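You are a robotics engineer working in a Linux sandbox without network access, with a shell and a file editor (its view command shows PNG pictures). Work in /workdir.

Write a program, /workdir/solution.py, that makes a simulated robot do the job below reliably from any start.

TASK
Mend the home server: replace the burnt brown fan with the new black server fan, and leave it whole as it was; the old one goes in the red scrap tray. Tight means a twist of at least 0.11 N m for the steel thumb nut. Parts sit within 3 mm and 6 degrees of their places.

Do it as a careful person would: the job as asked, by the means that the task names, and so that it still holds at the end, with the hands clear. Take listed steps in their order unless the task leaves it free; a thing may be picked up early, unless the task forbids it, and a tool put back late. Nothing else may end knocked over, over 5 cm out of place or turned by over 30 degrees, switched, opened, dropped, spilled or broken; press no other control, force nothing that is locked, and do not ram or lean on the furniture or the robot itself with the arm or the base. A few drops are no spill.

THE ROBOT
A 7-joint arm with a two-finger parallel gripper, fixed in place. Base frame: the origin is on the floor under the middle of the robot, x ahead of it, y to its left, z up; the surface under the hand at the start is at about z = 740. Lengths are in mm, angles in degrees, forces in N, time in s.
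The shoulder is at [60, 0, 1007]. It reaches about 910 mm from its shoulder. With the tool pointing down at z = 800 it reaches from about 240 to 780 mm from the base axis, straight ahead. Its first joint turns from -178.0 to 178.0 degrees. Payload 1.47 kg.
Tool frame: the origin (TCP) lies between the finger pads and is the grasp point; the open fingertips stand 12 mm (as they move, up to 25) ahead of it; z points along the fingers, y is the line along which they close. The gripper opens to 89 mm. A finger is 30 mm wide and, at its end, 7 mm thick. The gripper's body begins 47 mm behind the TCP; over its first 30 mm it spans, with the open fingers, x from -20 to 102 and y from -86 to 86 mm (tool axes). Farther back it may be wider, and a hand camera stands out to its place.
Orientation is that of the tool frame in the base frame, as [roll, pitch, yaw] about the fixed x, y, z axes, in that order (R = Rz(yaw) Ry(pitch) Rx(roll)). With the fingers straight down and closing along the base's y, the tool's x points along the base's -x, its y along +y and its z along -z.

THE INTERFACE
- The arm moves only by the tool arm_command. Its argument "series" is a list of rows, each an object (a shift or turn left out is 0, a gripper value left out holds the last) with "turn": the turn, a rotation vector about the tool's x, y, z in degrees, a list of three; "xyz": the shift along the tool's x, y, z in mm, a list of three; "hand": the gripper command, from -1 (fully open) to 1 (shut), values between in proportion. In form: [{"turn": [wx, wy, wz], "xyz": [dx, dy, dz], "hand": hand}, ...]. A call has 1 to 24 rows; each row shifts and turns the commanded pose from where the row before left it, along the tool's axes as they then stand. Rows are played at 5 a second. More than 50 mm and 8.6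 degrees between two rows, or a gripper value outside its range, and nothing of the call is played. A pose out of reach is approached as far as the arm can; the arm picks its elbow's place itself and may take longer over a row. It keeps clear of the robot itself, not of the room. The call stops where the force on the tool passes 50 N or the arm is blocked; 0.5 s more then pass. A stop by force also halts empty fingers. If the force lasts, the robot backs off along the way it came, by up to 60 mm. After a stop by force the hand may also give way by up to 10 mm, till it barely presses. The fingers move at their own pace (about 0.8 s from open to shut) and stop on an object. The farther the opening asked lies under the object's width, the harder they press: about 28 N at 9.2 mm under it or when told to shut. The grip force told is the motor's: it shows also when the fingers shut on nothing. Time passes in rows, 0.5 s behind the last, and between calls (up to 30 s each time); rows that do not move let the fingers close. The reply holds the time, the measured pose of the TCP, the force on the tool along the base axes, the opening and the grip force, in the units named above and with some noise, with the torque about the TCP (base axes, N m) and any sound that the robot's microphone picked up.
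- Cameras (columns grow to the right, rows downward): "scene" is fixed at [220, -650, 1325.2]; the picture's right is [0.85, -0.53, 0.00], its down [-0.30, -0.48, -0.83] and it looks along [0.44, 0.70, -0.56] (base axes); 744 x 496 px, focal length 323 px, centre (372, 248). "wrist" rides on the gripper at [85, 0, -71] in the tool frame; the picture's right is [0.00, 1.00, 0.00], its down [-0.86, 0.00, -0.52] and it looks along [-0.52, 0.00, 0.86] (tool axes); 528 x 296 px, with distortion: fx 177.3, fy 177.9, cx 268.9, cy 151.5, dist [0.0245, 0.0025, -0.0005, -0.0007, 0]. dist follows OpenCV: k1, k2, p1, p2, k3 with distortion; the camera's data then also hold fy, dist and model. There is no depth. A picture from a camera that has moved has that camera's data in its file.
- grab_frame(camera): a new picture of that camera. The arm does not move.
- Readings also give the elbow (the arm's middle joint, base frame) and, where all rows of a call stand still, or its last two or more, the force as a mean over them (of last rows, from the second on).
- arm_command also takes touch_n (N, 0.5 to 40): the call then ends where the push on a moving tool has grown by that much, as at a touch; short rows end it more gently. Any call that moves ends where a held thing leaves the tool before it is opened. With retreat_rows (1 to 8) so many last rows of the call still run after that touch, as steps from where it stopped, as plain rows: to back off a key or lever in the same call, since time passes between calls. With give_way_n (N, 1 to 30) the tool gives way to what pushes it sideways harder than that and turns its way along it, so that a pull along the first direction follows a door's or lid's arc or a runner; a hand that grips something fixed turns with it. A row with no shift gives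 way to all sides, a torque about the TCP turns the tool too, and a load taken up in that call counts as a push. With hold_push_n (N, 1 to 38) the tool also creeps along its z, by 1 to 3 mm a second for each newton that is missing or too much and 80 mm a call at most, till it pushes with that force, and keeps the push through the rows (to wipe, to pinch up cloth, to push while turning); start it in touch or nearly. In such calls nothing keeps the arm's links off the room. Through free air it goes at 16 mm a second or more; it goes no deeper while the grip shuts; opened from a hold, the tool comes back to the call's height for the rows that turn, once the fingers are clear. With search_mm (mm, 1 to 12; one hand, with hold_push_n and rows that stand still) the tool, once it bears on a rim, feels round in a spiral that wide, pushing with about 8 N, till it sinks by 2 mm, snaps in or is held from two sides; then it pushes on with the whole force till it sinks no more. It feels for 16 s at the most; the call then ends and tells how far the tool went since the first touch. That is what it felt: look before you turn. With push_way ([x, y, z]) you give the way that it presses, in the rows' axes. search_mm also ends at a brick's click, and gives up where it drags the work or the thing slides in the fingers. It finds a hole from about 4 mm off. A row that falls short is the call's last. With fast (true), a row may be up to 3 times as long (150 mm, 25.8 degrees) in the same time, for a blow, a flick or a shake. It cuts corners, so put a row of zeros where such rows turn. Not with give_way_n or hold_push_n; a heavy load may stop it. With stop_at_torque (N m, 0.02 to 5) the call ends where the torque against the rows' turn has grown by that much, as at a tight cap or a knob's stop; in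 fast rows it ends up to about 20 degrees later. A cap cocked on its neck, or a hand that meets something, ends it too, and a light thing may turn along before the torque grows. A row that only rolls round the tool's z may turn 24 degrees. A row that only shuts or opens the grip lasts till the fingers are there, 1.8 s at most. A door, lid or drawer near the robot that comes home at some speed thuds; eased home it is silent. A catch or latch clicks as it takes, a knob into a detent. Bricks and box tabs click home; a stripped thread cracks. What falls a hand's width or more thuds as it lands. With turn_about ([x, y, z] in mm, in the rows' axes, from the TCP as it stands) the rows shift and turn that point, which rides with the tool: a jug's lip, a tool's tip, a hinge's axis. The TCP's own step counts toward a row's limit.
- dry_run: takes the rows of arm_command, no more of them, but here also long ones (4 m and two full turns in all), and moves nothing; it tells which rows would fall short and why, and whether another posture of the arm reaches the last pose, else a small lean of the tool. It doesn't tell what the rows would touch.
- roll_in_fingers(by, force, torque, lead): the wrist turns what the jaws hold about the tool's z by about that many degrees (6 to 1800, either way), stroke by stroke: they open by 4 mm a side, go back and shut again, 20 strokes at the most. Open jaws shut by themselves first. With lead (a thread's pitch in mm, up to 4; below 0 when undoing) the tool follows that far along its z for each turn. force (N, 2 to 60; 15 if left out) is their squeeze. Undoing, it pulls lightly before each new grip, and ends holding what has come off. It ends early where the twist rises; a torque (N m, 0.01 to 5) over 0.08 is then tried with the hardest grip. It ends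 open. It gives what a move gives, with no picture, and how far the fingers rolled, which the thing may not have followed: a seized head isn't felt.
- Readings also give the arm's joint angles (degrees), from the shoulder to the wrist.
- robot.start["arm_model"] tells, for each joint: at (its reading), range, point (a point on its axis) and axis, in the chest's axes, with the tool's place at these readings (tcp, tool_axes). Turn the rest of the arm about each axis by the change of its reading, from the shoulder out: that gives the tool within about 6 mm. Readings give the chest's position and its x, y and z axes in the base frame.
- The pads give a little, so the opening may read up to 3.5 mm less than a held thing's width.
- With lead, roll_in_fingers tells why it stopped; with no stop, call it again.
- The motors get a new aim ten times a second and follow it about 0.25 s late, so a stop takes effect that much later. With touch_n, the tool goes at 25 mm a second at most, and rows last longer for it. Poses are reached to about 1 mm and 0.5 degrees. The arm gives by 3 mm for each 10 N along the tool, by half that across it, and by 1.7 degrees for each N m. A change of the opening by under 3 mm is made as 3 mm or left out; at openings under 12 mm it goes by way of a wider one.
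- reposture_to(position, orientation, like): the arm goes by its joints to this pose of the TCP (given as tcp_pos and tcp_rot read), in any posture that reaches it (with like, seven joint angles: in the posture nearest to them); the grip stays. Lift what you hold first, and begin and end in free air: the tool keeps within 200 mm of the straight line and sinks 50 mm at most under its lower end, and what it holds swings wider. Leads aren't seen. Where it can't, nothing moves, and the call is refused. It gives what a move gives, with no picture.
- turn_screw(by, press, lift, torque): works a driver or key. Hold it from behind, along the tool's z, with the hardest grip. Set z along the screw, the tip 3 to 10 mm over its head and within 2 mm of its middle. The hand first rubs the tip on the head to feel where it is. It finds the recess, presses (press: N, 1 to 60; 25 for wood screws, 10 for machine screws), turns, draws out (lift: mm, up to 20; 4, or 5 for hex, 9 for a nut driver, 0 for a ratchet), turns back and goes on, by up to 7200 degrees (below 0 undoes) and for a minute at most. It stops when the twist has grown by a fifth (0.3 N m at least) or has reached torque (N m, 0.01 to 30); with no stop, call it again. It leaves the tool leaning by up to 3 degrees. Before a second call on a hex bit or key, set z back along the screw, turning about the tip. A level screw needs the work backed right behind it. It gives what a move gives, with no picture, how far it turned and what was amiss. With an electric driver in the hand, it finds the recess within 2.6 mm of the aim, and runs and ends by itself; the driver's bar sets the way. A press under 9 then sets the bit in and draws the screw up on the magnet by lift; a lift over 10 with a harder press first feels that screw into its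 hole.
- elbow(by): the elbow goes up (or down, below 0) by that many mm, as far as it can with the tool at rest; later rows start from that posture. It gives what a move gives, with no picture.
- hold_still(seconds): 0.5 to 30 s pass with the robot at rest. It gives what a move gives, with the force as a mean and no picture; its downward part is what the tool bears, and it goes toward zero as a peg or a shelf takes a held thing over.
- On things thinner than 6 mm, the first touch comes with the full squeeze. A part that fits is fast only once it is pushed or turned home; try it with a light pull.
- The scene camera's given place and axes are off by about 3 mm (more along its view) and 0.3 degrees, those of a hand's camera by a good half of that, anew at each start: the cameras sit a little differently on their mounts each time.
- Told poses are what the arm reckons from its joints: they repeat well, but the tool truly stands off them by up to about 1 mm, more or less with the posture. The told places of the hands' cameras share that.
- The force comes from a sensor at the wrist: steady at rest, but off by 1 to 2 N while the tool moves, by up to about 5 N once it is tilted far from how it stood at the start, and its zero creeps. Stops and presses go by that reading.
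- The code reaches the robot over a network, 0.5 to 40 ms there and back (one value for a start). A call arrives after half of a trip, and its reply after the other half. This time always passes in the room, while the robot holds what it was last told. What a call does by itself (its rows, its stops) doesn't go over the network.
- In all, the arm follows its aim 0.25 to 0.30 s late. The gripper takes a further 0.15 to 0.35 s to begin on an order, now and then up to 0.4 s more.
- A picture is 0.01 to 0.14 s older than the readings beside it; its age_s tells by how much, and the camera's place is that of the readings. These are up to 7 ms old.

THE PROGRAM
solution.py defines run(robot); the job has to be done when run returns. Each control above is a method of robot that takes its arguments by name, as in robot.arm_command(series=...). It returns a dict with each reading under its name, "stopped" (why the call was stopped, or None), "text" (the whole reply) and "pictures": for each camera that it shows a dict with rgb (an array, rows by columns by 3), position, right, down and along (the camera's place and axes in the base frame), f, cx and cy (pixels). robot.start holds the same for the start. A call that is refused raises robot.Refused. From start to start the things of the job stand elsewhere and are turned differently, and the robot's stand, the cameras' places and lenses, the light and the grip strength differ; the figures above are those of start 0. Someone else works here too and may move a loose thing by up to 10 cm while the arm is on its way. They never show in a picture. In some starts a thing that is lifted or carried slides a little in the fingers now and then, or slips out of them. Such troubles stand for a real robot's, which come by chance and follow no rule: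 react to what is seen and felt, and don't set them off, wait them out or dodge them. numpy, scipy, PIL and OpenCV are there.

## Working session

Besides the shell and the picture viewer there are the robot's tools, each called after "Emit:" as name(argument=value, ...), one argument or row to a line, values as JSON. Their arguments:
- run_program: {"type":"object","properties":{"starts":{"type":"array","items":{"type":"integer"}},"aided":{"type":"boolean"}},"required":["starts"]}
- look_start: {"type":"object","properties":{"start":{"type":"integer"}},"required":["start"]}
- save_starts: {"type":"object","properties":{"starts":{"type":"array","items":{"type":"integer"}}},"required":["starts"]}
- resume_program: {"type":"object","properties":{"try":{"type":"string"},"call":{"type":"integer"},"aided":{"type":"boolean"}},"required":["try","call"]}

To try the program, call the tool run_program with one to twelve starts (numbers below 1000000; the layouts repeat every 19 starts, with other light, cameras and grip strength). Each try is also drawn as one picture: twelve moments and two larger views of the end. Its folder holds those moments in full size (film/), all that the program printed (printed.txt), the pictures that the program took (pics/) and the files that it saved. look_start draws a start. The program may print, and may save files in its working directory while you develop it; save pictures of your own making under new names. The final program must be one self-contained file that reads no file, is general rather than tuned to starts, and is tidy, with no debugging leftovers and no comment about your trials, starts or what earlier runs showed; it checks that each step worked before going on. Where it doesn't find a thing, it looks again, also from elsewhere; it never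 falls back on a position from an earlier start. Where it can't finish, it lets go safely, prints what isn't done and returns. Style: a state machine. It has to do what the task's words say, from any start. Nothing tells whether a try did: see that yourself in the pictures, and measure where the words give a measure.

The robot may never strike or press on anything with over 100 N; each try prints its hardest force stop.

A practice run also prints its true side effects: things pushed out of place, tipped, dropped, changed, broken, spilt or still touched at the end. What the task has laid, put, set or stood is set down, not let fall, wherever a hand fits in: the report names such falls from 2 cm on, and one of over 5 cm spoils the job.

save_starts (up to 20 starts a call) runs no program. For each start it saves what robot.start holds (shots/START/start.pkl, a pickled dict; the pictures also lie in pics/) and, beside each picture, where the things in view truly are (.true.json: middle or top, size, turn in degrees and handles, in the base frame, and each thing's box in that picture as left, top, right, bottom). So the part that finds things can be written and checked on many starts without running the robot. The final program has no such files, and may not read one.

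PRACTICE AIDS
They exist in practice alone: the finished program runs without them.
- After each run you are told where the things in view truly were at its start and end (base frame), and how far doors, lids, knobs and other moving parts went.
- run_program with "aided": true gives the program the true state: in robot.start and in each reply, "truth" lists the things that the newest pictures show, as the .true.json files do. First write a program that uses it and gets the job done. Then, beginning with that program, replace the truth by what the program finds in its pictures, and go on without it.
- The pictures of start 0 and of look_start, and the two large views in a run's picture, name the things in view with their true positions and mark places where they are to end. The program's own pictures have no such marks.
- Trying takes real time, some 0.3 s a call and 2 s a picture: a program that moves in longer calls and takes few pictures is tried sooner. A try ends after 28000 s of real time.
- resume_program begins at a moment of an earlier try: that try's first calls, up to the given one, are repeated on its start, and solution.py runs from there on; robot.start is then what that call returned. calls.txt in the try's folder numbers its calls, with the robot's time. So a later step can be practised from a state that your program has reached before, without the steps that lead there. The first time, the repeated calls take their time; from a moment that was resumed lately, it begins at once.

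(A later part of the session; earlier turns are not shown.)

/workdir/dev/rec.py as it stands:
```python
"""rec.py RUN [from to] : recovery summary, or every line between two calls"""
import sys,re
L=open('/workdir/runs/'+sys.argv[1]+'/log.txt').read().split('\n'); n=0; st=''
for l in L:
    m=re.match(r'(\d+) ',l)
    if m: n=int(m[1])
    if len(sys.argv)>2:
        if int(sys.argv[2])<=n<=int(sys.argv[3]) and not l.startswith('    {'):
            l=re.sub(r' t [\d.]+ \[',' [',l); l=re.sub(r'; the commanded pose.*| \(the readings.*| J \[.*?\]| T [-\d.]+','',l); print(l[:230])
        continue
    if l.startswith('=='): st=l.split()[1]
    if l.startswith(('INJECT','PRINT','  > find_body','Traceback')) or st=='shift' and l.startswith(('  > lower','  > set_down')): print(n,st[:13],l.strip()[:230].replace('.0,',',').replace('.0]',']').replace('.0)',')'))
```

View /tmp/v/a.png

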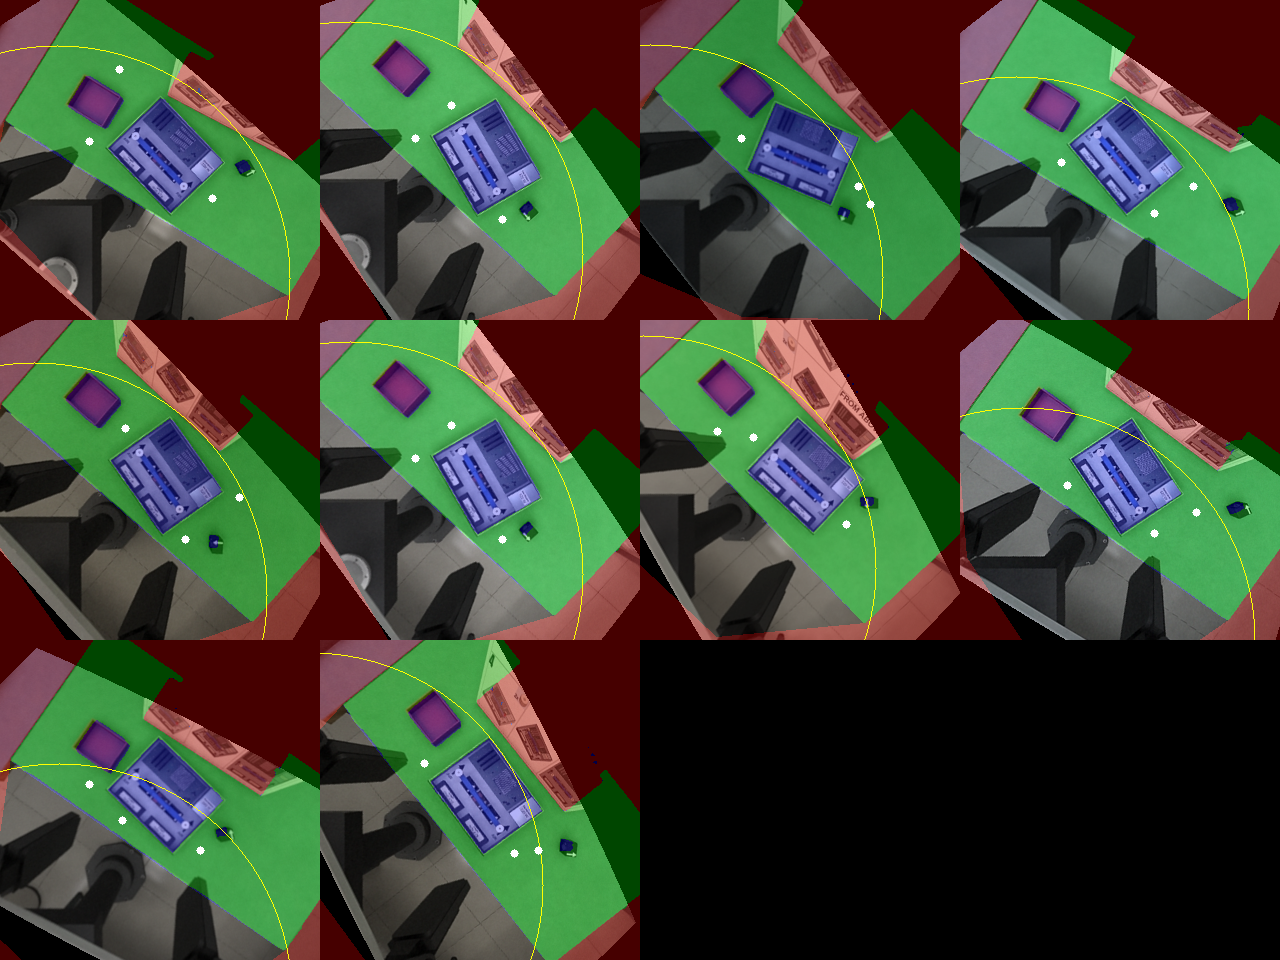

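```bash
cd /workdir; cat runs/018_start87/printed.txt; grep -n "^==" runs/018_start87/log.txt | sed -n 12,30p; python dev/rec.py 018_start87 212 262 | cut -c1-200
```

```text
[223] shift: the fingers did not close on the new fan
[426] Done: the new fan is in, the bar is clamped, and the burnt fan is in the tray.
calls 426 t 724.0
270:== scrap_fan burnt fan call 197 t 324.8
283:== memorise burnt fan call 204 t 336.2
298:== fetch new fan call 216 t 350.6
311:== shift new fan call 220 t 355.3
318:== recover new fan call 223 t 366.0
321:== search_nearby new fan call 224 t 367.8
329:== fetch new fan call 226 t 371.2
342:== shift new fan call 230 t 377.3
356:== search_nearby new fan call 240 t 403.6
363:== fetch new fan call 243 t 406.3
379:== fit_fan new fan call 250 t 417.6
395:== fetch bar call 259 t 433.0
415:== fit_bar bar call 268 t 447.8
430:== fetch left nut call 278 t 466.2
452:== fit_nut left nut call 288 t 476.4
466:== tighten_nut left nut call 295 t 487.4
529:== fetch right nut call 352 t 592.2
550:== fit_nut right nut call 361 t 602.6
561:== tighten_nut right nut call 367 t 611.8
212 arm_ 20  [422.4, 451.8, 890.2] [-179.8, 0.2, -17.7] F [0.0, -0.1, 0.0] w 88.4 0.1 e [0.3, -0.7, 0.1] 
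213 arm_ 7  [453.8, 474.2, 889.5] [179.9, 0.1, -50.5] F [0.2, -0.2, -0.2] w 88.4 0.0 e [0.3, -0.5, -0.6] 
214 PIC 
215 arm_ 5  [361.3, 397.9, 890.0] [180.0, 0.1, -50.5] F [-0.2, -0.2, -0.1] w 88.4 0.0 e [0.3, -0.3, -0.1] 
216 PIC 
== fetch new fan call 216 t 350.6
  > grasp_for = None
217 arm_ 11  [681.5, 308.2, 860.1] [179.8, -0.1, -63.4] F [-0.1, 0.0, 0.0] w 60.3 0.1 e [0.1, -1.2, 0.0] 
218 PIC 
  > find_fan = F(696.2,314.6,-69.42)
  > spot = F(696.2,314.6,-69.42)
  > grasp_for = None
219 arm_ 2  [682.5, 307.5, 859.8] [179.8, -0.1, -63.9] F [-0.1, 0.0, -0.1] w 60.3 0.0 e [-0.2, -0.5, -0.3] 
220 PIC 
  > find_fan = F(696.2,314.7,-69.42)
  > spot = F(696.2,314.7,-69.42)
  > grasp_for = None
== shift new fan call 220 t 355.3
  > lower_round P(700.8,316.4,770.9,f20.6,l22,t0) 56.0
221 arm_ 16  [700.8, 315.4, 820.6] [179.9, -22.0, 20.4] F [0.0, -0.4, 0.3] w 56.2 0.0 e [-0.0, -1.0, -0.3] 
222 arm_ 13 {'touch_n': 6} [701.0, 315.5, 770.8] [179.9, -22.0, 20.4] F [-0.2, -0.7, 0.4] w 56.2 0.0 e [0.2, -0.9, -0.1] 
223 arm_ 1  [701.1, 316.0, 770.5] [179.9, -22.0, 20.3] F [0.0, -0.8, 0.2] w 0.0 22.2 e [0.3, -0.4, -0.4] 
PRINT shift: the fingers did not close on the new fan
== recover new fan call 223 t 366.0
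224 arm_ 6  [701.2, 315.3, 860.0] [179.9, -22.0, 20.3] F [-0.1, -0.9, 0.5] w 0.0 23.0 e [0.4, -1.1, -0.1] 
== search_nearby new fan call 224 t 367.8
225 arm_ 14  [669.6, 300.8, 939.6] [179.8, 0.1, -63.8] F [0.2, 0.1, -0.3] w 88.8 0.1 e [0.3, -0.5, -0.5] 
226 PIC black server fan [751, 322, 760] y-72.0 t0
  > find_fan = None
  > spot = None
  > find_fan = F(752.6,322.4,-71.62)
  > spot = F(752.6,322.4,-71.62)
== fetch new fan call 226 t 371.2
  > grasp_for = None
227 arm_ 4  [698.2, 296.2, 859.8] [-179.9, -0.1, -64.9] F [0.0, -0.4, -0.1] w 59.9 0.0 e [-0.0, -0.8, -0.3] 
228 PIC black server fan [339, 486, 765] y-50.0 t0
  > find_fan = F(752.0,322.6,-71.62)
  > spot = F(752.0,322.6,-71.62)
  > grasp_for = None
229 arm_ 1  [698.1, 296.1, 859.9] [-179.9, -0.1, -64.9] F [-0.2, -0.2, 0.1] w 59.9 0.1 e [0.5, -1.1, -0.2] 
230 PIC 
  > find_fan = F(751.9,322.4,-71.62)
  > spot = F(751.9,322.4,-71.62)
  > grasp_for = None
== shift new fan call 230 t 377.3
  > lower_round P(756.6,324.0,770.9,f18.4,l22,t0) 56.0
231 arm_ 16  [756.7, 323.8, 820.2] [180.0, -22.1, 18.5] F [0.2, -0.7, 0.6] w 55.9 0.0 e [0.0, -0.2, -0.7] 
232 arm_ 13 {'touch_n': 6} [756.7, 323.5, 770.8] [180.0, -22.1, 18.5] F [-0.1, -0.8, 0.5] w 55.9 0.1 e [0.0, -0.4, -0.2] 
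233 arm_ 1  [756.7, 323.4, 770.7] [179.9, -22.1, 18.5] F [0.0, -0.8, 0.3] w 40.0 27.6 e [0.0, -0.5, -0.3] 
234 arm_ 7 {'touch_n': 10} [756.7, 323.1, 791.1] [180.0, -22.1, 18.5] F [0.0, -0.8, -0.2] w 40.0 27.3 e [-0.0, -0.9, 0.2] 
235 arm_ 5  [756.9, 322.9, 859.9] [180.0, -22.1, 18.4] F [0.2, -0.7, -0.3] w 40.0 27.3 e [0.2, -1.1, -0.2] 
236 arm_ 11  [608.4, 196.4, 859.7] [179.9, -22.1, 93.5] F [-1.4, -0.7, -0.8] w 40.0 28.0 e [-0.3, -0.7, -0.4] 
  > set_down P(608.7,197.1,770.9,f93.4,l22,t0)
237 arm_ 3  [608.6, 196.1, 810.4] [179.9, -22.0, 93.5] F [-1.2, -0.5, -0.5] w 40.0 27.7 e [-0.1, -1.0, -0.5] 
238 arm_ 24 {'touch_n': 3} [609.3, 196.6, 770.8] [179.9, -22.0, 93.5] F [-1.6, -0.7, -0.1] w 40.0 26.9 e [0.6, -0.5, 6.6] stopped in row 23: the force on the tool changed by as much as was asked
239 arm_ 1  [608.4, 196.3, 770.8] [179.9, -22.0, 93.5] F [-1.6, -0.6, -0.1] w 50.0 0.0 e [-0.3, -0.8, 0.0] 
240 arm_ 6  [608.9, 196.4, 860.4] [179.9, -22.1, 93.5] F [-1.5, -0.7, -0.3] w 50.0 0.0 e [0.2, -0.7, 0.3] 
== search_nearby new fan call 240 t 403.6
241 elbo 0 {'by': 100} [608.9, 196.3, 860.1] [179.9, -22.1, 93.5] F [-1.5, -0.4, 0.0] w 50.0 0.1 e [0.2, -0.8, 0.0] out of reach, approached as far as the arm can: row 1
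242 arm_ 6  [608.7, 196.5, 940.7] [-179.9, -0.1, 109.8] F [0.0, -0.1, -0.2] w 88.8 0.1 e [0.0, -0.6, 0.6] 
243 PIC black server fan [609, 191, 760] y3.0 t0 ; black server fan [405, 406, 765] y-50.0 t0
  > find_fan = F(608.1,192.1,3.02)
  > spot = F(608.1,192.1,3.02)
== fetch new fan call 243 t 406.3
  > grasp_for = P(608.1,192.1,785.1,f3.0,l0,t0)
244 arm_ 16  [608.4, 191.1, 829.5] [-179.9, 0.1, 2.9] F [0.2, 0.0, -0.2] w 59.9 0.1 e [0.3, -1.0, -0.6] 
245 PIC 
  > find_fan = F(608.6,191.8,3.02)
  > spot = F(608.6,191.8,3.02)
  > grasp_for = P(608.6,191.8,785.1,f3.0,l0,t0)
  > lower_round P(608.6,191.8,785.1,f3.0,l0,t0) 44
246 arm_ 2  [608.2, 191.2, 807.1] [-179.9, 0.1, 2.9] F [0.4, -0.4, -0.4] w 44.0 0.0 e [-0.3, -0.6, 0.0] 
247 arm_ 6 {'touch_n': 6} [608.4, 191.2, 785.1] [-179.9, 0.1, 2.9] F [0.1, -0.1, -0.3] w 44.0 0.0 e [-0.2, -0.6, 0.0] 
248 arm_ 1  [608.4, 191.2, 785.3] [-179.9, 0.1, 2.9] F [0.2, -0.5, -0.1] w 28.1 27.7 e [-0.2, -0.6, 0.2] 
249 PIC 
  > find_fan = F(608.5,191.9,3.07)
  > offset_in_hand = 0.15
250 arm_ 5  [608.8, 190.8, 860.4] [-179.9, 0.1, 2.9] F [0.1, -0.5, -0.9] w 28.1 27.9 e [0.3, -0.9, 0.3] 
== fit_fan new fan call 250 t 417.6
251 arm_ 15  [372.5, 445.9, 859.8] [179.9, -0.1, -50.5] F [-0.1, -0.2, -0.4] w 28.1 27.8 e [0.5, -0.3, -0.3] 
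252 PIC black server fan [372, 446, 834] y-51.0 t0
  > like = (F(371.9,446.1,-50.29),0.82)
  > find_fan = F(373.3,445.8,-50.33)
  > offset_in_hand = 0.56
253 arm_ 4  [372.6, 446.2, 816.4] [179.9, -0.1, -50.5] F [0.3, -0.1, -0.7] w 28.1 28.1 e [0.8, -0.1, -0.0] 
254 arm_ 21 {'touch_n': 5} [372.0, 446.3, 790.3] [179.9, 0.0, -50.5] F [-0.3, -0.5, 0.6] w 28.1 27.8 e [0.2, 0.0, 4.2] stopped in row 21: the force on the tool changed by as much as was asked
255 arm_ 5 {'touch_n': 12} [372.0, 446.2, 790.2] [-179.9, 0.1, -50.3] F [-0.1, -0.2, 0.2] w 28.1 27.8 e [0.2, -0.1, 5.9] stopped in row 5: the force on the tool changed by as much as was asked
256 arm_ 1  [372.0, 446.2, 790.1] [-179.9, 0.1, -50.3] F [-0.2, -0.3, -0.1] w 44.0 0.0 e [0.2, -0.1, -0.1] 
257 arm_ 5  [372.0, 445.9, 860.2] [-179.9, 0.1, -50.3] F [0.4, 0.0, 0.1] w 44.0 0.1 e [0.2, -0.4, 0.1] 
258 arm_ 1  [372.0, 445.8, 859.9] [-179.9, 0.1, -50.3] F [0.2, 0.0, -0.2] w 44.0 0.0 e [0.1, -0.3, -0.2] 
259 PIC black server fan [339, 486, 765] y-50.0 t0 ; black server fan [372, 446, 765] y-50.0 t0 ; black server fan [405, 406, 765] y-50.0 t0
  > like = (F(371.9,445.9,-50.33),0.80)
  > find_fan = F(373.1,446.2,-50.33)
== fetch bar call 259 t 433.0
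  > grasp_for = P(590.8,368.5,770.1,f444.7,l0,t0)
260 arm_ 18  [591.1, 367.6, 859.8] [-180.0, 0.1, 84.7] F [0.1, -0.3, -0.1] w 44.0 0.1 e [0.3, -0.9, -0.3] 
261 PIC 
  > find_bar = F(591.0,368.2,264.69)
  > spot = F(591.0,368.2,264.69)
  > grasp_for = P(591.0,368.2,770.1,f444.7,l0,t0)
262 arm_ 3  [591.6, 367.5, 814.8] [-180.0, 0.1, 84.7] F [-0.3, -0.5, -0.3] w 44.0 0.1 e [0.6, -0.8, -0.3] 
```

```bash
cd /workdir; cat runs/018_start101/printed.txt; python dev/rec.py 018_start101 216 246 | cut -c1-220
```

```text
[231] fit_fan: the new fan did not go in
[407] Done: the new fan is in, the bar is clamped, and the burnt fan is in the tray.
calls 407 t 666.9
216 PIC 
217 arm_ 4  [357.7, 538.1, 889.8] [180.0, 0.0, -44.1] F [-0.2, -0.1, -0.1] w 88.8 0.0 e [0.1, -0.4, 0.1] 
218 PIC 
== fetch new fan call 218 t 345.6
  > grasp_for = P(546.4,492.3,784.7,f16.5,l0,t0)
219 arm_ 9  [546.9, 491.6, 859.5] [179.9, 0.1, 16.2] F [-0.1, -0.5, 0.4] w 60.1 0.1 e [0.5, -0.7, -0.2] 
220 PIC 
  > find_fan = F(544.4,492.2,14.32)
  > spot = F(544.4,492.2,14.32)
  > grasp_for = P(544.4,492.2,784.7,f14.3,l0,t0)
221 arm_ 2  [544.4, 491.3, 829.9] [-179.9, -0.1, 14.3] F [0.0, 0.3, 0.3] w 60.1 0.0 e [-0.1, -0.8, 0.2] 
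222 PIC 
  > find_fan = F(544.7,492.1,14.32)
  > spot = F(544.7,492.1,14.32)
  > grasp_for = P(544.7,492.1,784.7,f14.3,l0,t0)
  > lower_round P(544.7,492.1,784.7,f14.3,l0,t0) 44
223 arm_ 2  [544.5, 491.4, 806.5] [-179.9, -0.1, 14.3] F [0.2, 0.0, 0.1] w 43.9 0.1 e [-0.2, -0.8, -0.2] 
224 arm_ 6 {'touch_n': 6} [544.6, 491.4, 784.6] [-180.0, -0.1, 14.3] F [0.2, -0.1, 0.1] w 43.9 0.1 e [-0.1, -0.7, -0.1] 
225 arm_ 1  [544.6, 491.4, 784.6] [-179.9, -0.1, 14.3] F [0.0, 0.2, 0.1] w 28.1 27.6 e [-0.1, -0.7, -0.1] 
226 PIC black server fan [544, 491, 760] y14.0 t0
  > find_fan = F(544.5,492.3,14.33)
  > offset_in_hand = 0.15
227 arm_ 5  [545.0, 491.5, 859.5] [-180.0, -0.1, 14.3] F [0.2, 0.1, -0.3] w 28.1 28.0 e [0.3, -0.6, -0.2] 
== fit_fan new fan call 227 t 356.5
228 arm_ 10  [363.2, 587.0, 860.2] [-180.0, 0.1, -44.2] F [0.0, 0.0, -0.2] w 28.1 27.7 e [-0.1, -0.4, 0.5] 
229 PIC black server fan [326, 624, 765] y-44.0 t0 ; black server fan [363, 587, 836] y-44.0 t0 ; black server fan [400, 551, 765] y-44.0 t0
  > like = (F(363.2,587.4,-44.19),0.84)
  > find_fan = F(363.5,587.9,-44.17)
  > offset_in_hand = -0.39
230 arm_ 4  [363.7, 586.8, 815.9] [-180.0, 0.1, -44.1] F [-0.1, 0.1, -0.4] w 28.1 28.0 e [0.3, -0.4, 0.2] 
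231 arm_ 21 {'touch_n': 5} [363.8, 587.3, 789.3] [-179.9, 0.1, -44.1] F [-0.5, 0.2, 3.9] w 28.1 28.1 e [0.3, 0.1, 3.6] 
PRINT fit_fan: the new fan did not go in
== recover new fan call 231 t 365.3
232 arm_ 5  [363.9, 586.7, 859.4] [-180.0, 0.0, -44.1] F [0.1, -0.1, -0.4] w 28.1 28.3 e [0.4, -0.5, -0.3] 
== fit_fan new fan call 232 t 366.8
233 arm_ 1  [363.9, 586.4, 859.9] [-180.0, 0.1, -44.1] F [0.0, 0.0, -0.5] w 28.1 27.9 e [0.7, -1.0, 0.2] 
234 PIC black server fan [364, 587, 836] y-44.0 t0
  > like = (F(363.5,587.5,-44.08),0.84)
  > find_fan = F(364.6,587.3,-44.17)
  > offset_in_hand = -0.09
235 arm_ 5  [363.8, 586.4, 815.7] [-180.0, 0.1, -44.1] F [0.0, 0.0, -0.5] w 28.1 28.0 e [0.1, -0.8, -0.2] 
236 arm_ 21 {'touch_n': 5} [363.9, 587.5, 789.2] [-180.0, 0.1, -44.1] F [-0.3, -0.1, 0.1] w 28.1 27.6 e [0.2, 0.3, 3.5] stopped in row 21: the force on the tool changed by as much as was asked
237 arm_ 5 {'touch_n': 12} [363.9, 587.5, 789.2] [-179.9, 0.1, -44.2] F [-1.5, -0.8, 7.7] w 28.1 28.0 e [0.2, 0.3, 6.0] 
238 arm_ 1  [363.8, 587.4, 789.2] [-180.0, 0.1, -44.1] F [-0.3, -0.2, 0.0] w 43.9 0.0 e [-0.1, -0.1, 0.0] 
239 arm_ 5  [363.9, 586.4, 853.6] [-180.0, 0.1, -44.2] F [0.1, 0.1, -0.2] w 43.9 0.0 e [-0.1, -1.1, -6.1] 
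240 arm_ 2  [364.0, 587.6, 859.5] [-180.0, 0.1, -44.1] F [-0.4, -0.5, 0.0] w 43.9 0.0 e [0.1, 0.1, -0.2] 
241 arm_ 1  [364.0, 587.6, 859.4] [-180.0, 0.1, -44.1] F [-0.2, -0.3, -0.3] w 43.9 0.1 e [0.5, 0.2, -0.3] 
242 PIC black server fan [326, 624, 765] y-44.0 t0 ; black server fan [364, 588, 765] y-44.0 t0 ; black server fan [400, 551, 765] y-44.0 t0
  > like = (F(363.5,587.3,-44.21),0.81)
  > find_fan = F(364.8,587.6,-44.21)
== fetch bar call 242 t 380.5
  > grasp_for = P(249.4,527.7,769.7,f495.7,l0,t0)
243 arm_ 23  [249.4, 528.8, 859.9] [179.8, 0.1, 135.7] F [-0.1, 0.3, -0.1] w 43.9 0.1 e [-0.0, 1.1, 0.2] 
244 PIC 
  > find_bar = F(250.1,527.3,315.74)
  > spot = F(250.1,527.3,315.74)
  > grasp_for = P(250.1,527.3,769.7,f495.7,l0,t0)
245 arm_ 3  [250.0, 527.6, 814.1] [179.9, 0.1, 135.7] F [0.1, -0.2, 0.0] w 43.9 0.0 e [-0.1, 0.3, -0.6] 
246 PIC 
  > find_bar = F(250.3,527.6,315.74)
  > spot = F(250.3,527.6,315.74)
  > grasp_for = P(250.3,527.6,769.7,f495.7,l0,t0)
  > lower_round P(250.3,527.6,769.7,f495.7,l0,t0) 30
```

```bash
cd /workdir/dev; cp -r src src_v4; cat ed.py; cat src/d_tumble.py; cat t_plan.py | head -40
```

```text
def sub(f,a,b):
    f='/workdir/dev/src/'+f; s=open(f).read(); assert s.count(a)==1,(f,s.count(a),a); open(f,'w').write(s.replace(a,b))
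def between(f,a,b,new):
    f='/workdir/dev/src/'+f; s=open(f).read(); assert s.count(a)==1,(f,s.count(a),a); i=s.index(a); j=s.index(b,i); open(f,'w').write(s[:i]+new+s[j:])
# ---------------------------------------------------------------- parts that have fallen

@dataclass
class Skin:
    """Points all over a part, counted from its middle, each with its outward normal and the area it stands for."""
    points: np.ndarray
    normals: np.ndarray
    areas: np.ndarray
    polished: bool = False

    @classmethod
    def of_blocks(cls, *blocks):
        rows = []
        for size, level in blocks:
            for axis, normal in enumerate(np.eye(3)):
                counts = [1 if other == axis else int(np.ceil(size[other] / 5)) for other in range(3)]
                grid = np.stack(np.meshgrid(*[(np.arange(n) + 0.5) / n - 0.5 for n in counts]), -1).reshape(-1, 3)
                area = np.prod(size) / size[axis] / len(grid)
                rows += [((point + side * normal / 2) * size + level * UP, side * normal, area)
                         for point in grid for side in (-1, 1)]
        return cls(*map(np.array, zip(*rows)))

    @classmethod
    def of_turned_steel(cls, profile):
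        """The profile is a chain of (radius, level) from the top down."""
        spokes = [np.array([at(towards(angle), 0), UP]) for angle in range(0, 360, 12)]
        rows = []
        for start, run in zip(profile, np.diff(profile, axis=0)):
            length = np.linalg.norm(run)
            count = int(np.ceil(length / 2))
            for point in start + np.outer(np.arange(count) + 0.5, run) / count:
                area = 2 * np.pi * point[0] * length / count / len(spokes)
                rows += [(point @ spoke, (-run[1], run[0]) @ spoke / length, area) for spoke in spokes]
        return cls(*map(np.array, zip(*rows)), polished=True)

    def shown(self, turns, rays):
        """For many turns of the part, the area that each point shows along the rays to a camera.

        Polished steel shows only where it mirrors the room above; elsewhere it looks like the table."""
        rays = rays / np.linalg.norm(rays, axis=1, keepdims=True)
        facing = np.einsum('pj,pjk->pk', rays, turns) @ self.normals.T
        shown = np.maximum(facing, 0) * self.areas
        if self.polished:
            mirrored = 2 * facing * (turns[:, 2] @ self.normals.T) - rays[:, 2:]
            shown *= np.clip(0.5 + mirrored / 0.4, 0, 1)
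        return shown


@dataclass
class Body:
    """A part's middle and its own axes, however it lies."""
    centre: np.ndarray
    axes: np.ndarray

    def points(self, skin):
        return self.centre + skin.points @ self.axes.T

    def resting(self, skin, floor):
        return Body(self.centre + (floor - self.points(skin)[:, 2].min()) * UP, self.axes)


def changed(plan, earlier):
    """Where a plan differs from an earlier one of the same place by more than light and a small shift explain."""
    now, before = (cv2.GaussianBlur(each.rgb, (0, 0), 0.7) for each in (plan, earlier))
    both = plan.seen & earlier.seen
    before *= np.median((plan.grey[both] + 1) / (earlier.grey[both] + 1))
    near = np.ones((3, 3), np.uint8)
    excess = np.maximum(now - cv2.dilate(before, near), cv2.erode(before, near) - now).max(axis=2)
    return np.clip(excess / (0.1 * brightness(before) + 5) - 1, 0, 1) * both


class Sight:
    """What one plan says for (1) and against (-1) a part showing at each of its places."""

    def __init__(self, plan, painted, foreign, veil):
        self.plan, self.veil = plan, veil
        self.evidence = (foreign * painted - (1 - foreign) * (1 - 0.85 * painted)) * plan.seen

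    def read(self, points, blur=0.0):
        evidence = cv2.GaussianBlur(self.evidence, (0, 0), blur / self.plan.step) if blur else self.evidence
        return self.plan.read(evidence, points) * (points[..., 2] > self.plan.read(self.veil, points) - 5)


def agreement(sights, skin, centres, turns, scale=1.0):
    """For many poses of a part: the evidence within its outlines in all sights, and the area of those outlines."""
    points = centres[:, None] + scale * skin.points @ turns.transpose(0, 2, 1)
    evidence = area = 0
    for sight in sights:
        shown = skin.shown(turns, sight.plan.camera - centres) * scale ** 2
        evidence, area = evidence + (sight.read(points) * shown).sum(axis=1), area + shown.sum(axis=1)
    return evidence, area


def fit_body(sights, skin, start):
    """The pose near a point in which a part's outlines best cover the evidence, by climbing from many guesses."""
    random = np.random.default_rng(0)
    extent = skin.points.max(axis=0)
    lever = np.sqrt(extent @ extent - extent ** 2)
    turns = Rotation.random(1500, random).as_matrix()
    centres = start + random.normal(0, 2, (1500, 3))
    best = np.argsort(-agreement(sights, skin, centres, turns)[0])[:20]
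    centres, turns = centres[best], turns[best]
    for stride in np.geomspace(6, 0.4, 30):
        steps = random.normal(0, stride, (20, 16, 6)) * (random.random((20, 16, 6)) < 0.5)
        steps[:, 0] = 0
        steps = steps.reshape(-1, 6)
        centres, turns = np.repeat(centres, 16, axis=0), np.repeat(turns, 16, axis=0)
        centres += np.einsum('pjk,pk->pj', turns, steps[:, :3] * np.maximum(extent / 25, 0.6))
        turns = turns @ Rotation.from_rotvec(steps[:, 3:] / lever).as_matrix()
        scores = agreement(sights, skin, centres, turns)[0].reshape(20, 16)
        best = np.arange(20) * 16 + scores.argmax(axis=1)
        centres, turns = centres[best], turns[best]
    best = scores.max(axis=1).argmax()
    return Body(centres[best], turns[best])


def find_body(sights, skin, xy, levels):
    """A part in any pose over the given places and levels, alone in its patch of evidence; or None."""
    extent = skin.points.max(axis=0)
    grid = np.stack([np.column_stack([xy, np.full(len(xy), level)]) for level in levels])
    core, around = (np.mean([sight.read(grid, width * extent.min()) for sight in sights], axis=0).ravel()
                    for width in (0.5, 1.5))
    score = core - np.maximum(around, 0) / 2
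    grid = grid.reshape(-1, 3)
    for _ in range(4):
        if score.max() < 0.15:
            break
        near = np.linalg.norm(grid - grid[score.argmax()], axis=1) < 2 * extent.max() + 5
        body = fit_body(sights, skin, np.average(grid[near], 0, np.maximum(score[near] - score.max() / 2, 0)))
        (evidence, area), (enlarged, _) = (agreement(sights, skin, body.centre[None], body.axes[None], scale)
                                           for scale in (1, 1.6))
        if evidence > 0.25 * area and enlarged < 1.25 * evidence:
            return body
        score[near] = 0
    return None


def gleam(sight, centre):
    """How much whiter than its surroundings the thing at a point is, scaled to a norm of one."""
    plan = sight.plan
    white, radius = plan.rgb.min(axis=2), distance_map(plan, *plan.cells(centre))
    image = np.maximum(white - np.median(white[(radius > 16) & (radius < 24)]), 0) * (radius < 20) * (sight.evidence > 0)
    image = np.minimum(image, np.median(image[radius < 7]) + 1)
    return (image / (np.linalg.norm(image) + 1)).astype(np.float32)


def likely_gleam(plan, body, skin):
    """How a polished body would gleam in a plan, round its middle."""
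    offsets = plan.cells(body.points(skin)) - plan.cells(body.centre)
    columns, rows = np.exp(-(offsets.T[..., None] - np.arange(-18, 19)) ** 2 / 2)
    image = np.minimum(rows.T * skin.shown(body.axes[None], plan.camera - body.centre[None]) @ columns, 3.5)
    return image / np.linalg.norm(image)


def nut_at_rest(sights, skin, body, floor):
    """The nut upright, upside down or on its side, whichever gleams most like the body; None if that is no nut.

    `floor` is the level of what it lies on, or None where that is not known."""
    gleams, fits = [gleam(sight, body.centre) for sight in sights], []
    for angles in [(0, 0), (0, 180), *product(range(0, 360, 10), [90])]:
        rest = Body(body.centre, Rotation.from_euler('ZY', angles, degrees=True).as_matrix())
        if floor is None:
            centres = rest.centre + np.mgrid[-4:5, -4:5, -6:7].reshape(3, -1).T
        else:
            centres = rest.resting(skin, floor).centre + np.mgrid[-12:13, -12:13, 0:1].reshape(3, -1).T / 2
        scores = np.vstack([sight.plan.read(cv2.filter2D(image, -1, likely_gleam(sight.plan, rest, skin)), centres[None])
                            for sight, image in zip(sights, gleams)])
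        best = scores.sum(axis=0).argmax()
        fits.append((scores[:, best], Body(centres[best], rest.axes)))
    scores, body = max(fits, key=lambda fit: fit[0].sum())
    return body if floor is None or np.sum(scores > 0.77) > 1 else None


def fan_at_rest(skin, body, floor):
    """The fan set flat on the floor, if it lies nearly so."""
    lowest = np.abs(body.axes[2]).argmax()
    levelling = Rotation.align_vectors(UP * np.sign(body.axes[2, lowest]), body.axes[:, lowest])[0]
    flat = Body(body.centre, levelling.as_matrix() @ body.axes).resting(skin, floor)
    return flat if levelling.magnitude() < np.radians(12) and abs(flat.centre[2] - body.centre[2]) < 6 else body


def arrow_up(sights, body):
    """The fan's body with its third axis through the face that bears the arrow, or else through the least seen one."""
    along = np.linspace(-9, 9, 7)[:, None] * body.axes[:, 1]
    faces = []
    for turn in (0, 90, 180, 270):
        axes = body.axes @ Rotation.from_euler('y', turn, degrees=True).as_matrix()
        middle = body.centre + FAN_HEIGHT / 2 * axes[:, 2]
        stripes = middle + np.arange(-14, 15, 2)[:, None, None] * axes[:, 0] + along
        shown = [(sight.plan.camera - middle) @ axes[:, 2] / np.linalg.norm(sight.plan.camera - middle)
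                 for sight in sights]
        contrasts = []
        for sight, share in zip(sights, shown):
            if share > 0.25 and sight.plan.read(sight.plan.seen, stripes).min() > 0.9:
                shades = sight.plan.read(sight.plan.grey, stripes).mean(axis=1) + 10
                contrasts.append(shades.max() / np.median(shades))
        faces.append((np.mean(contrasts) if contrasts else 1.8 - 0.2 * max(shown), axes))
    return Body(body.centre, max(faces, key=lambda face: face[0])[1])


from t_map import *
import time
class R:
    Refused=KeyError
    start=pickle.load(open('/workdir/shots/13/start.pkl','rb'))
RUN='016_start77'; _,m_,z_,srv_=env(RUN); j=Job(R()); j.table_z=z_; j.server=srv_; j.mount=m_
if not os.path.exists('/workdir/dev/table77.pkl'): pickle.dump([v.picture for v in next(tables(RUN)).views],open('/workdir/dev/table77.pkl','wb'))
j.table=Table([View(p,m_) for p in pickle.load(open('/workdir/dev/table77.pkl','rb'))],srv_,z_,j.arm.shoulder); j.tray=j.seek_tray()
for p in j.parts: p.place='lost'
def P(p): return 'P(%.1f,%.1f,%.1f,f%.0f,l%.0f,t%.0f)'%(*p.point,p.z-j.table_z,p.facing,p.lean,p.tilt)
def plan(part,centre,axes):
    j.part=part; part.body=Body(np.array(centre,float),axes); t=time.time()
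    try:
        g,goal=j.plan_shift(); print(part.name,np.round(centre),'slant %.0f'%j.slant(axes),P(g.pose),'w%.0f/%.0f cost %.0f skew %.0f'%(g.width,g.opening,g.cost,g.skew),'->',P(goal),'slant %.0f'%j.slant(goal.axes@Rotation.from_euler('z',g.pose.facing-goal.facing,degrees=True).as_matrix().T.T@np.eye(3)) if 0 else 'slant %.0f'%j.slant(g.goal.axes@g.pose.axes.T@axes),'tw %.0f %.0f r%.0f'%(j.arm.twist(g.pose.point,g.pose.facing),j.arm.twist(goal.point,goal.facing),j.arm.radius(goal.point)),'held',((part.body.centre-g.pose.position)@g.pose.axes).round(),'sink %.1f'%((((part.body.points(part.kind.skin)-g.pose.position)@g.pose.axes)@goal.axes[2]).min()-(hand_outline(g.width)@goal.axes[2]).min()),'%.1fs'%(time.time()-t))
    except Failed as e: print(part.name,e)
E_=lambda *a:Rotation.from_euler('ZYX',a,degrees=True).as_matrix()
S=lambda u,v,h:at(j.server.point(u,v),739.9+h)
if __name__=='__main__':
    plan(j.new_fan,(608,57,773),E_(-131,0,77))
    plan(j.new_fan,S(200,0,14),E_(10,0,90))
    plan(j.new_fan,S(200,0,20),E_(10,90,0))
    plan(j.new_fan,S(200,0,20),E_(10,180,0))
    for yaw in range(0,360,45): plan(j.nuts[0],S(190,-30,10),E_(yaw,90,0))
    plan(j.nuts[0],S(190,-30,6.5),E_(10,180,0))
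    for yaw in range(0,360,45): plan(j.new_fan,S(200,0,14),E_(yaw,0,90))
    plan(j.nuts[0],S(50,-32,10),E_(10,0,0))
    plan(j.nuts[0],S(50,-32,14),E_(10,90,0))
    plan(j.nuts[0],S(50,32,10),E_(10,0,0))
    plan(j.nuts[0],S(115,0,10),E_(10,0,0))
    plan(j.nuts[0],S(-45,90,12),E_(10,0,0))
    for yaw in (40,5,-40,95,140,220): plan(j.bar,S(230,0,7),E_(yaw,0,94))
    plan(j.bar,S(220,0,8.5),E_(40,0,180))
    plan(j.bar,S(220,0,8.5),E_(40,0,0))
    plan(j.bar,S(0,-30,40),E_(-31,10,30))
    plan(j.bar,S(0,-30,38),E_(-31,0,90))
```

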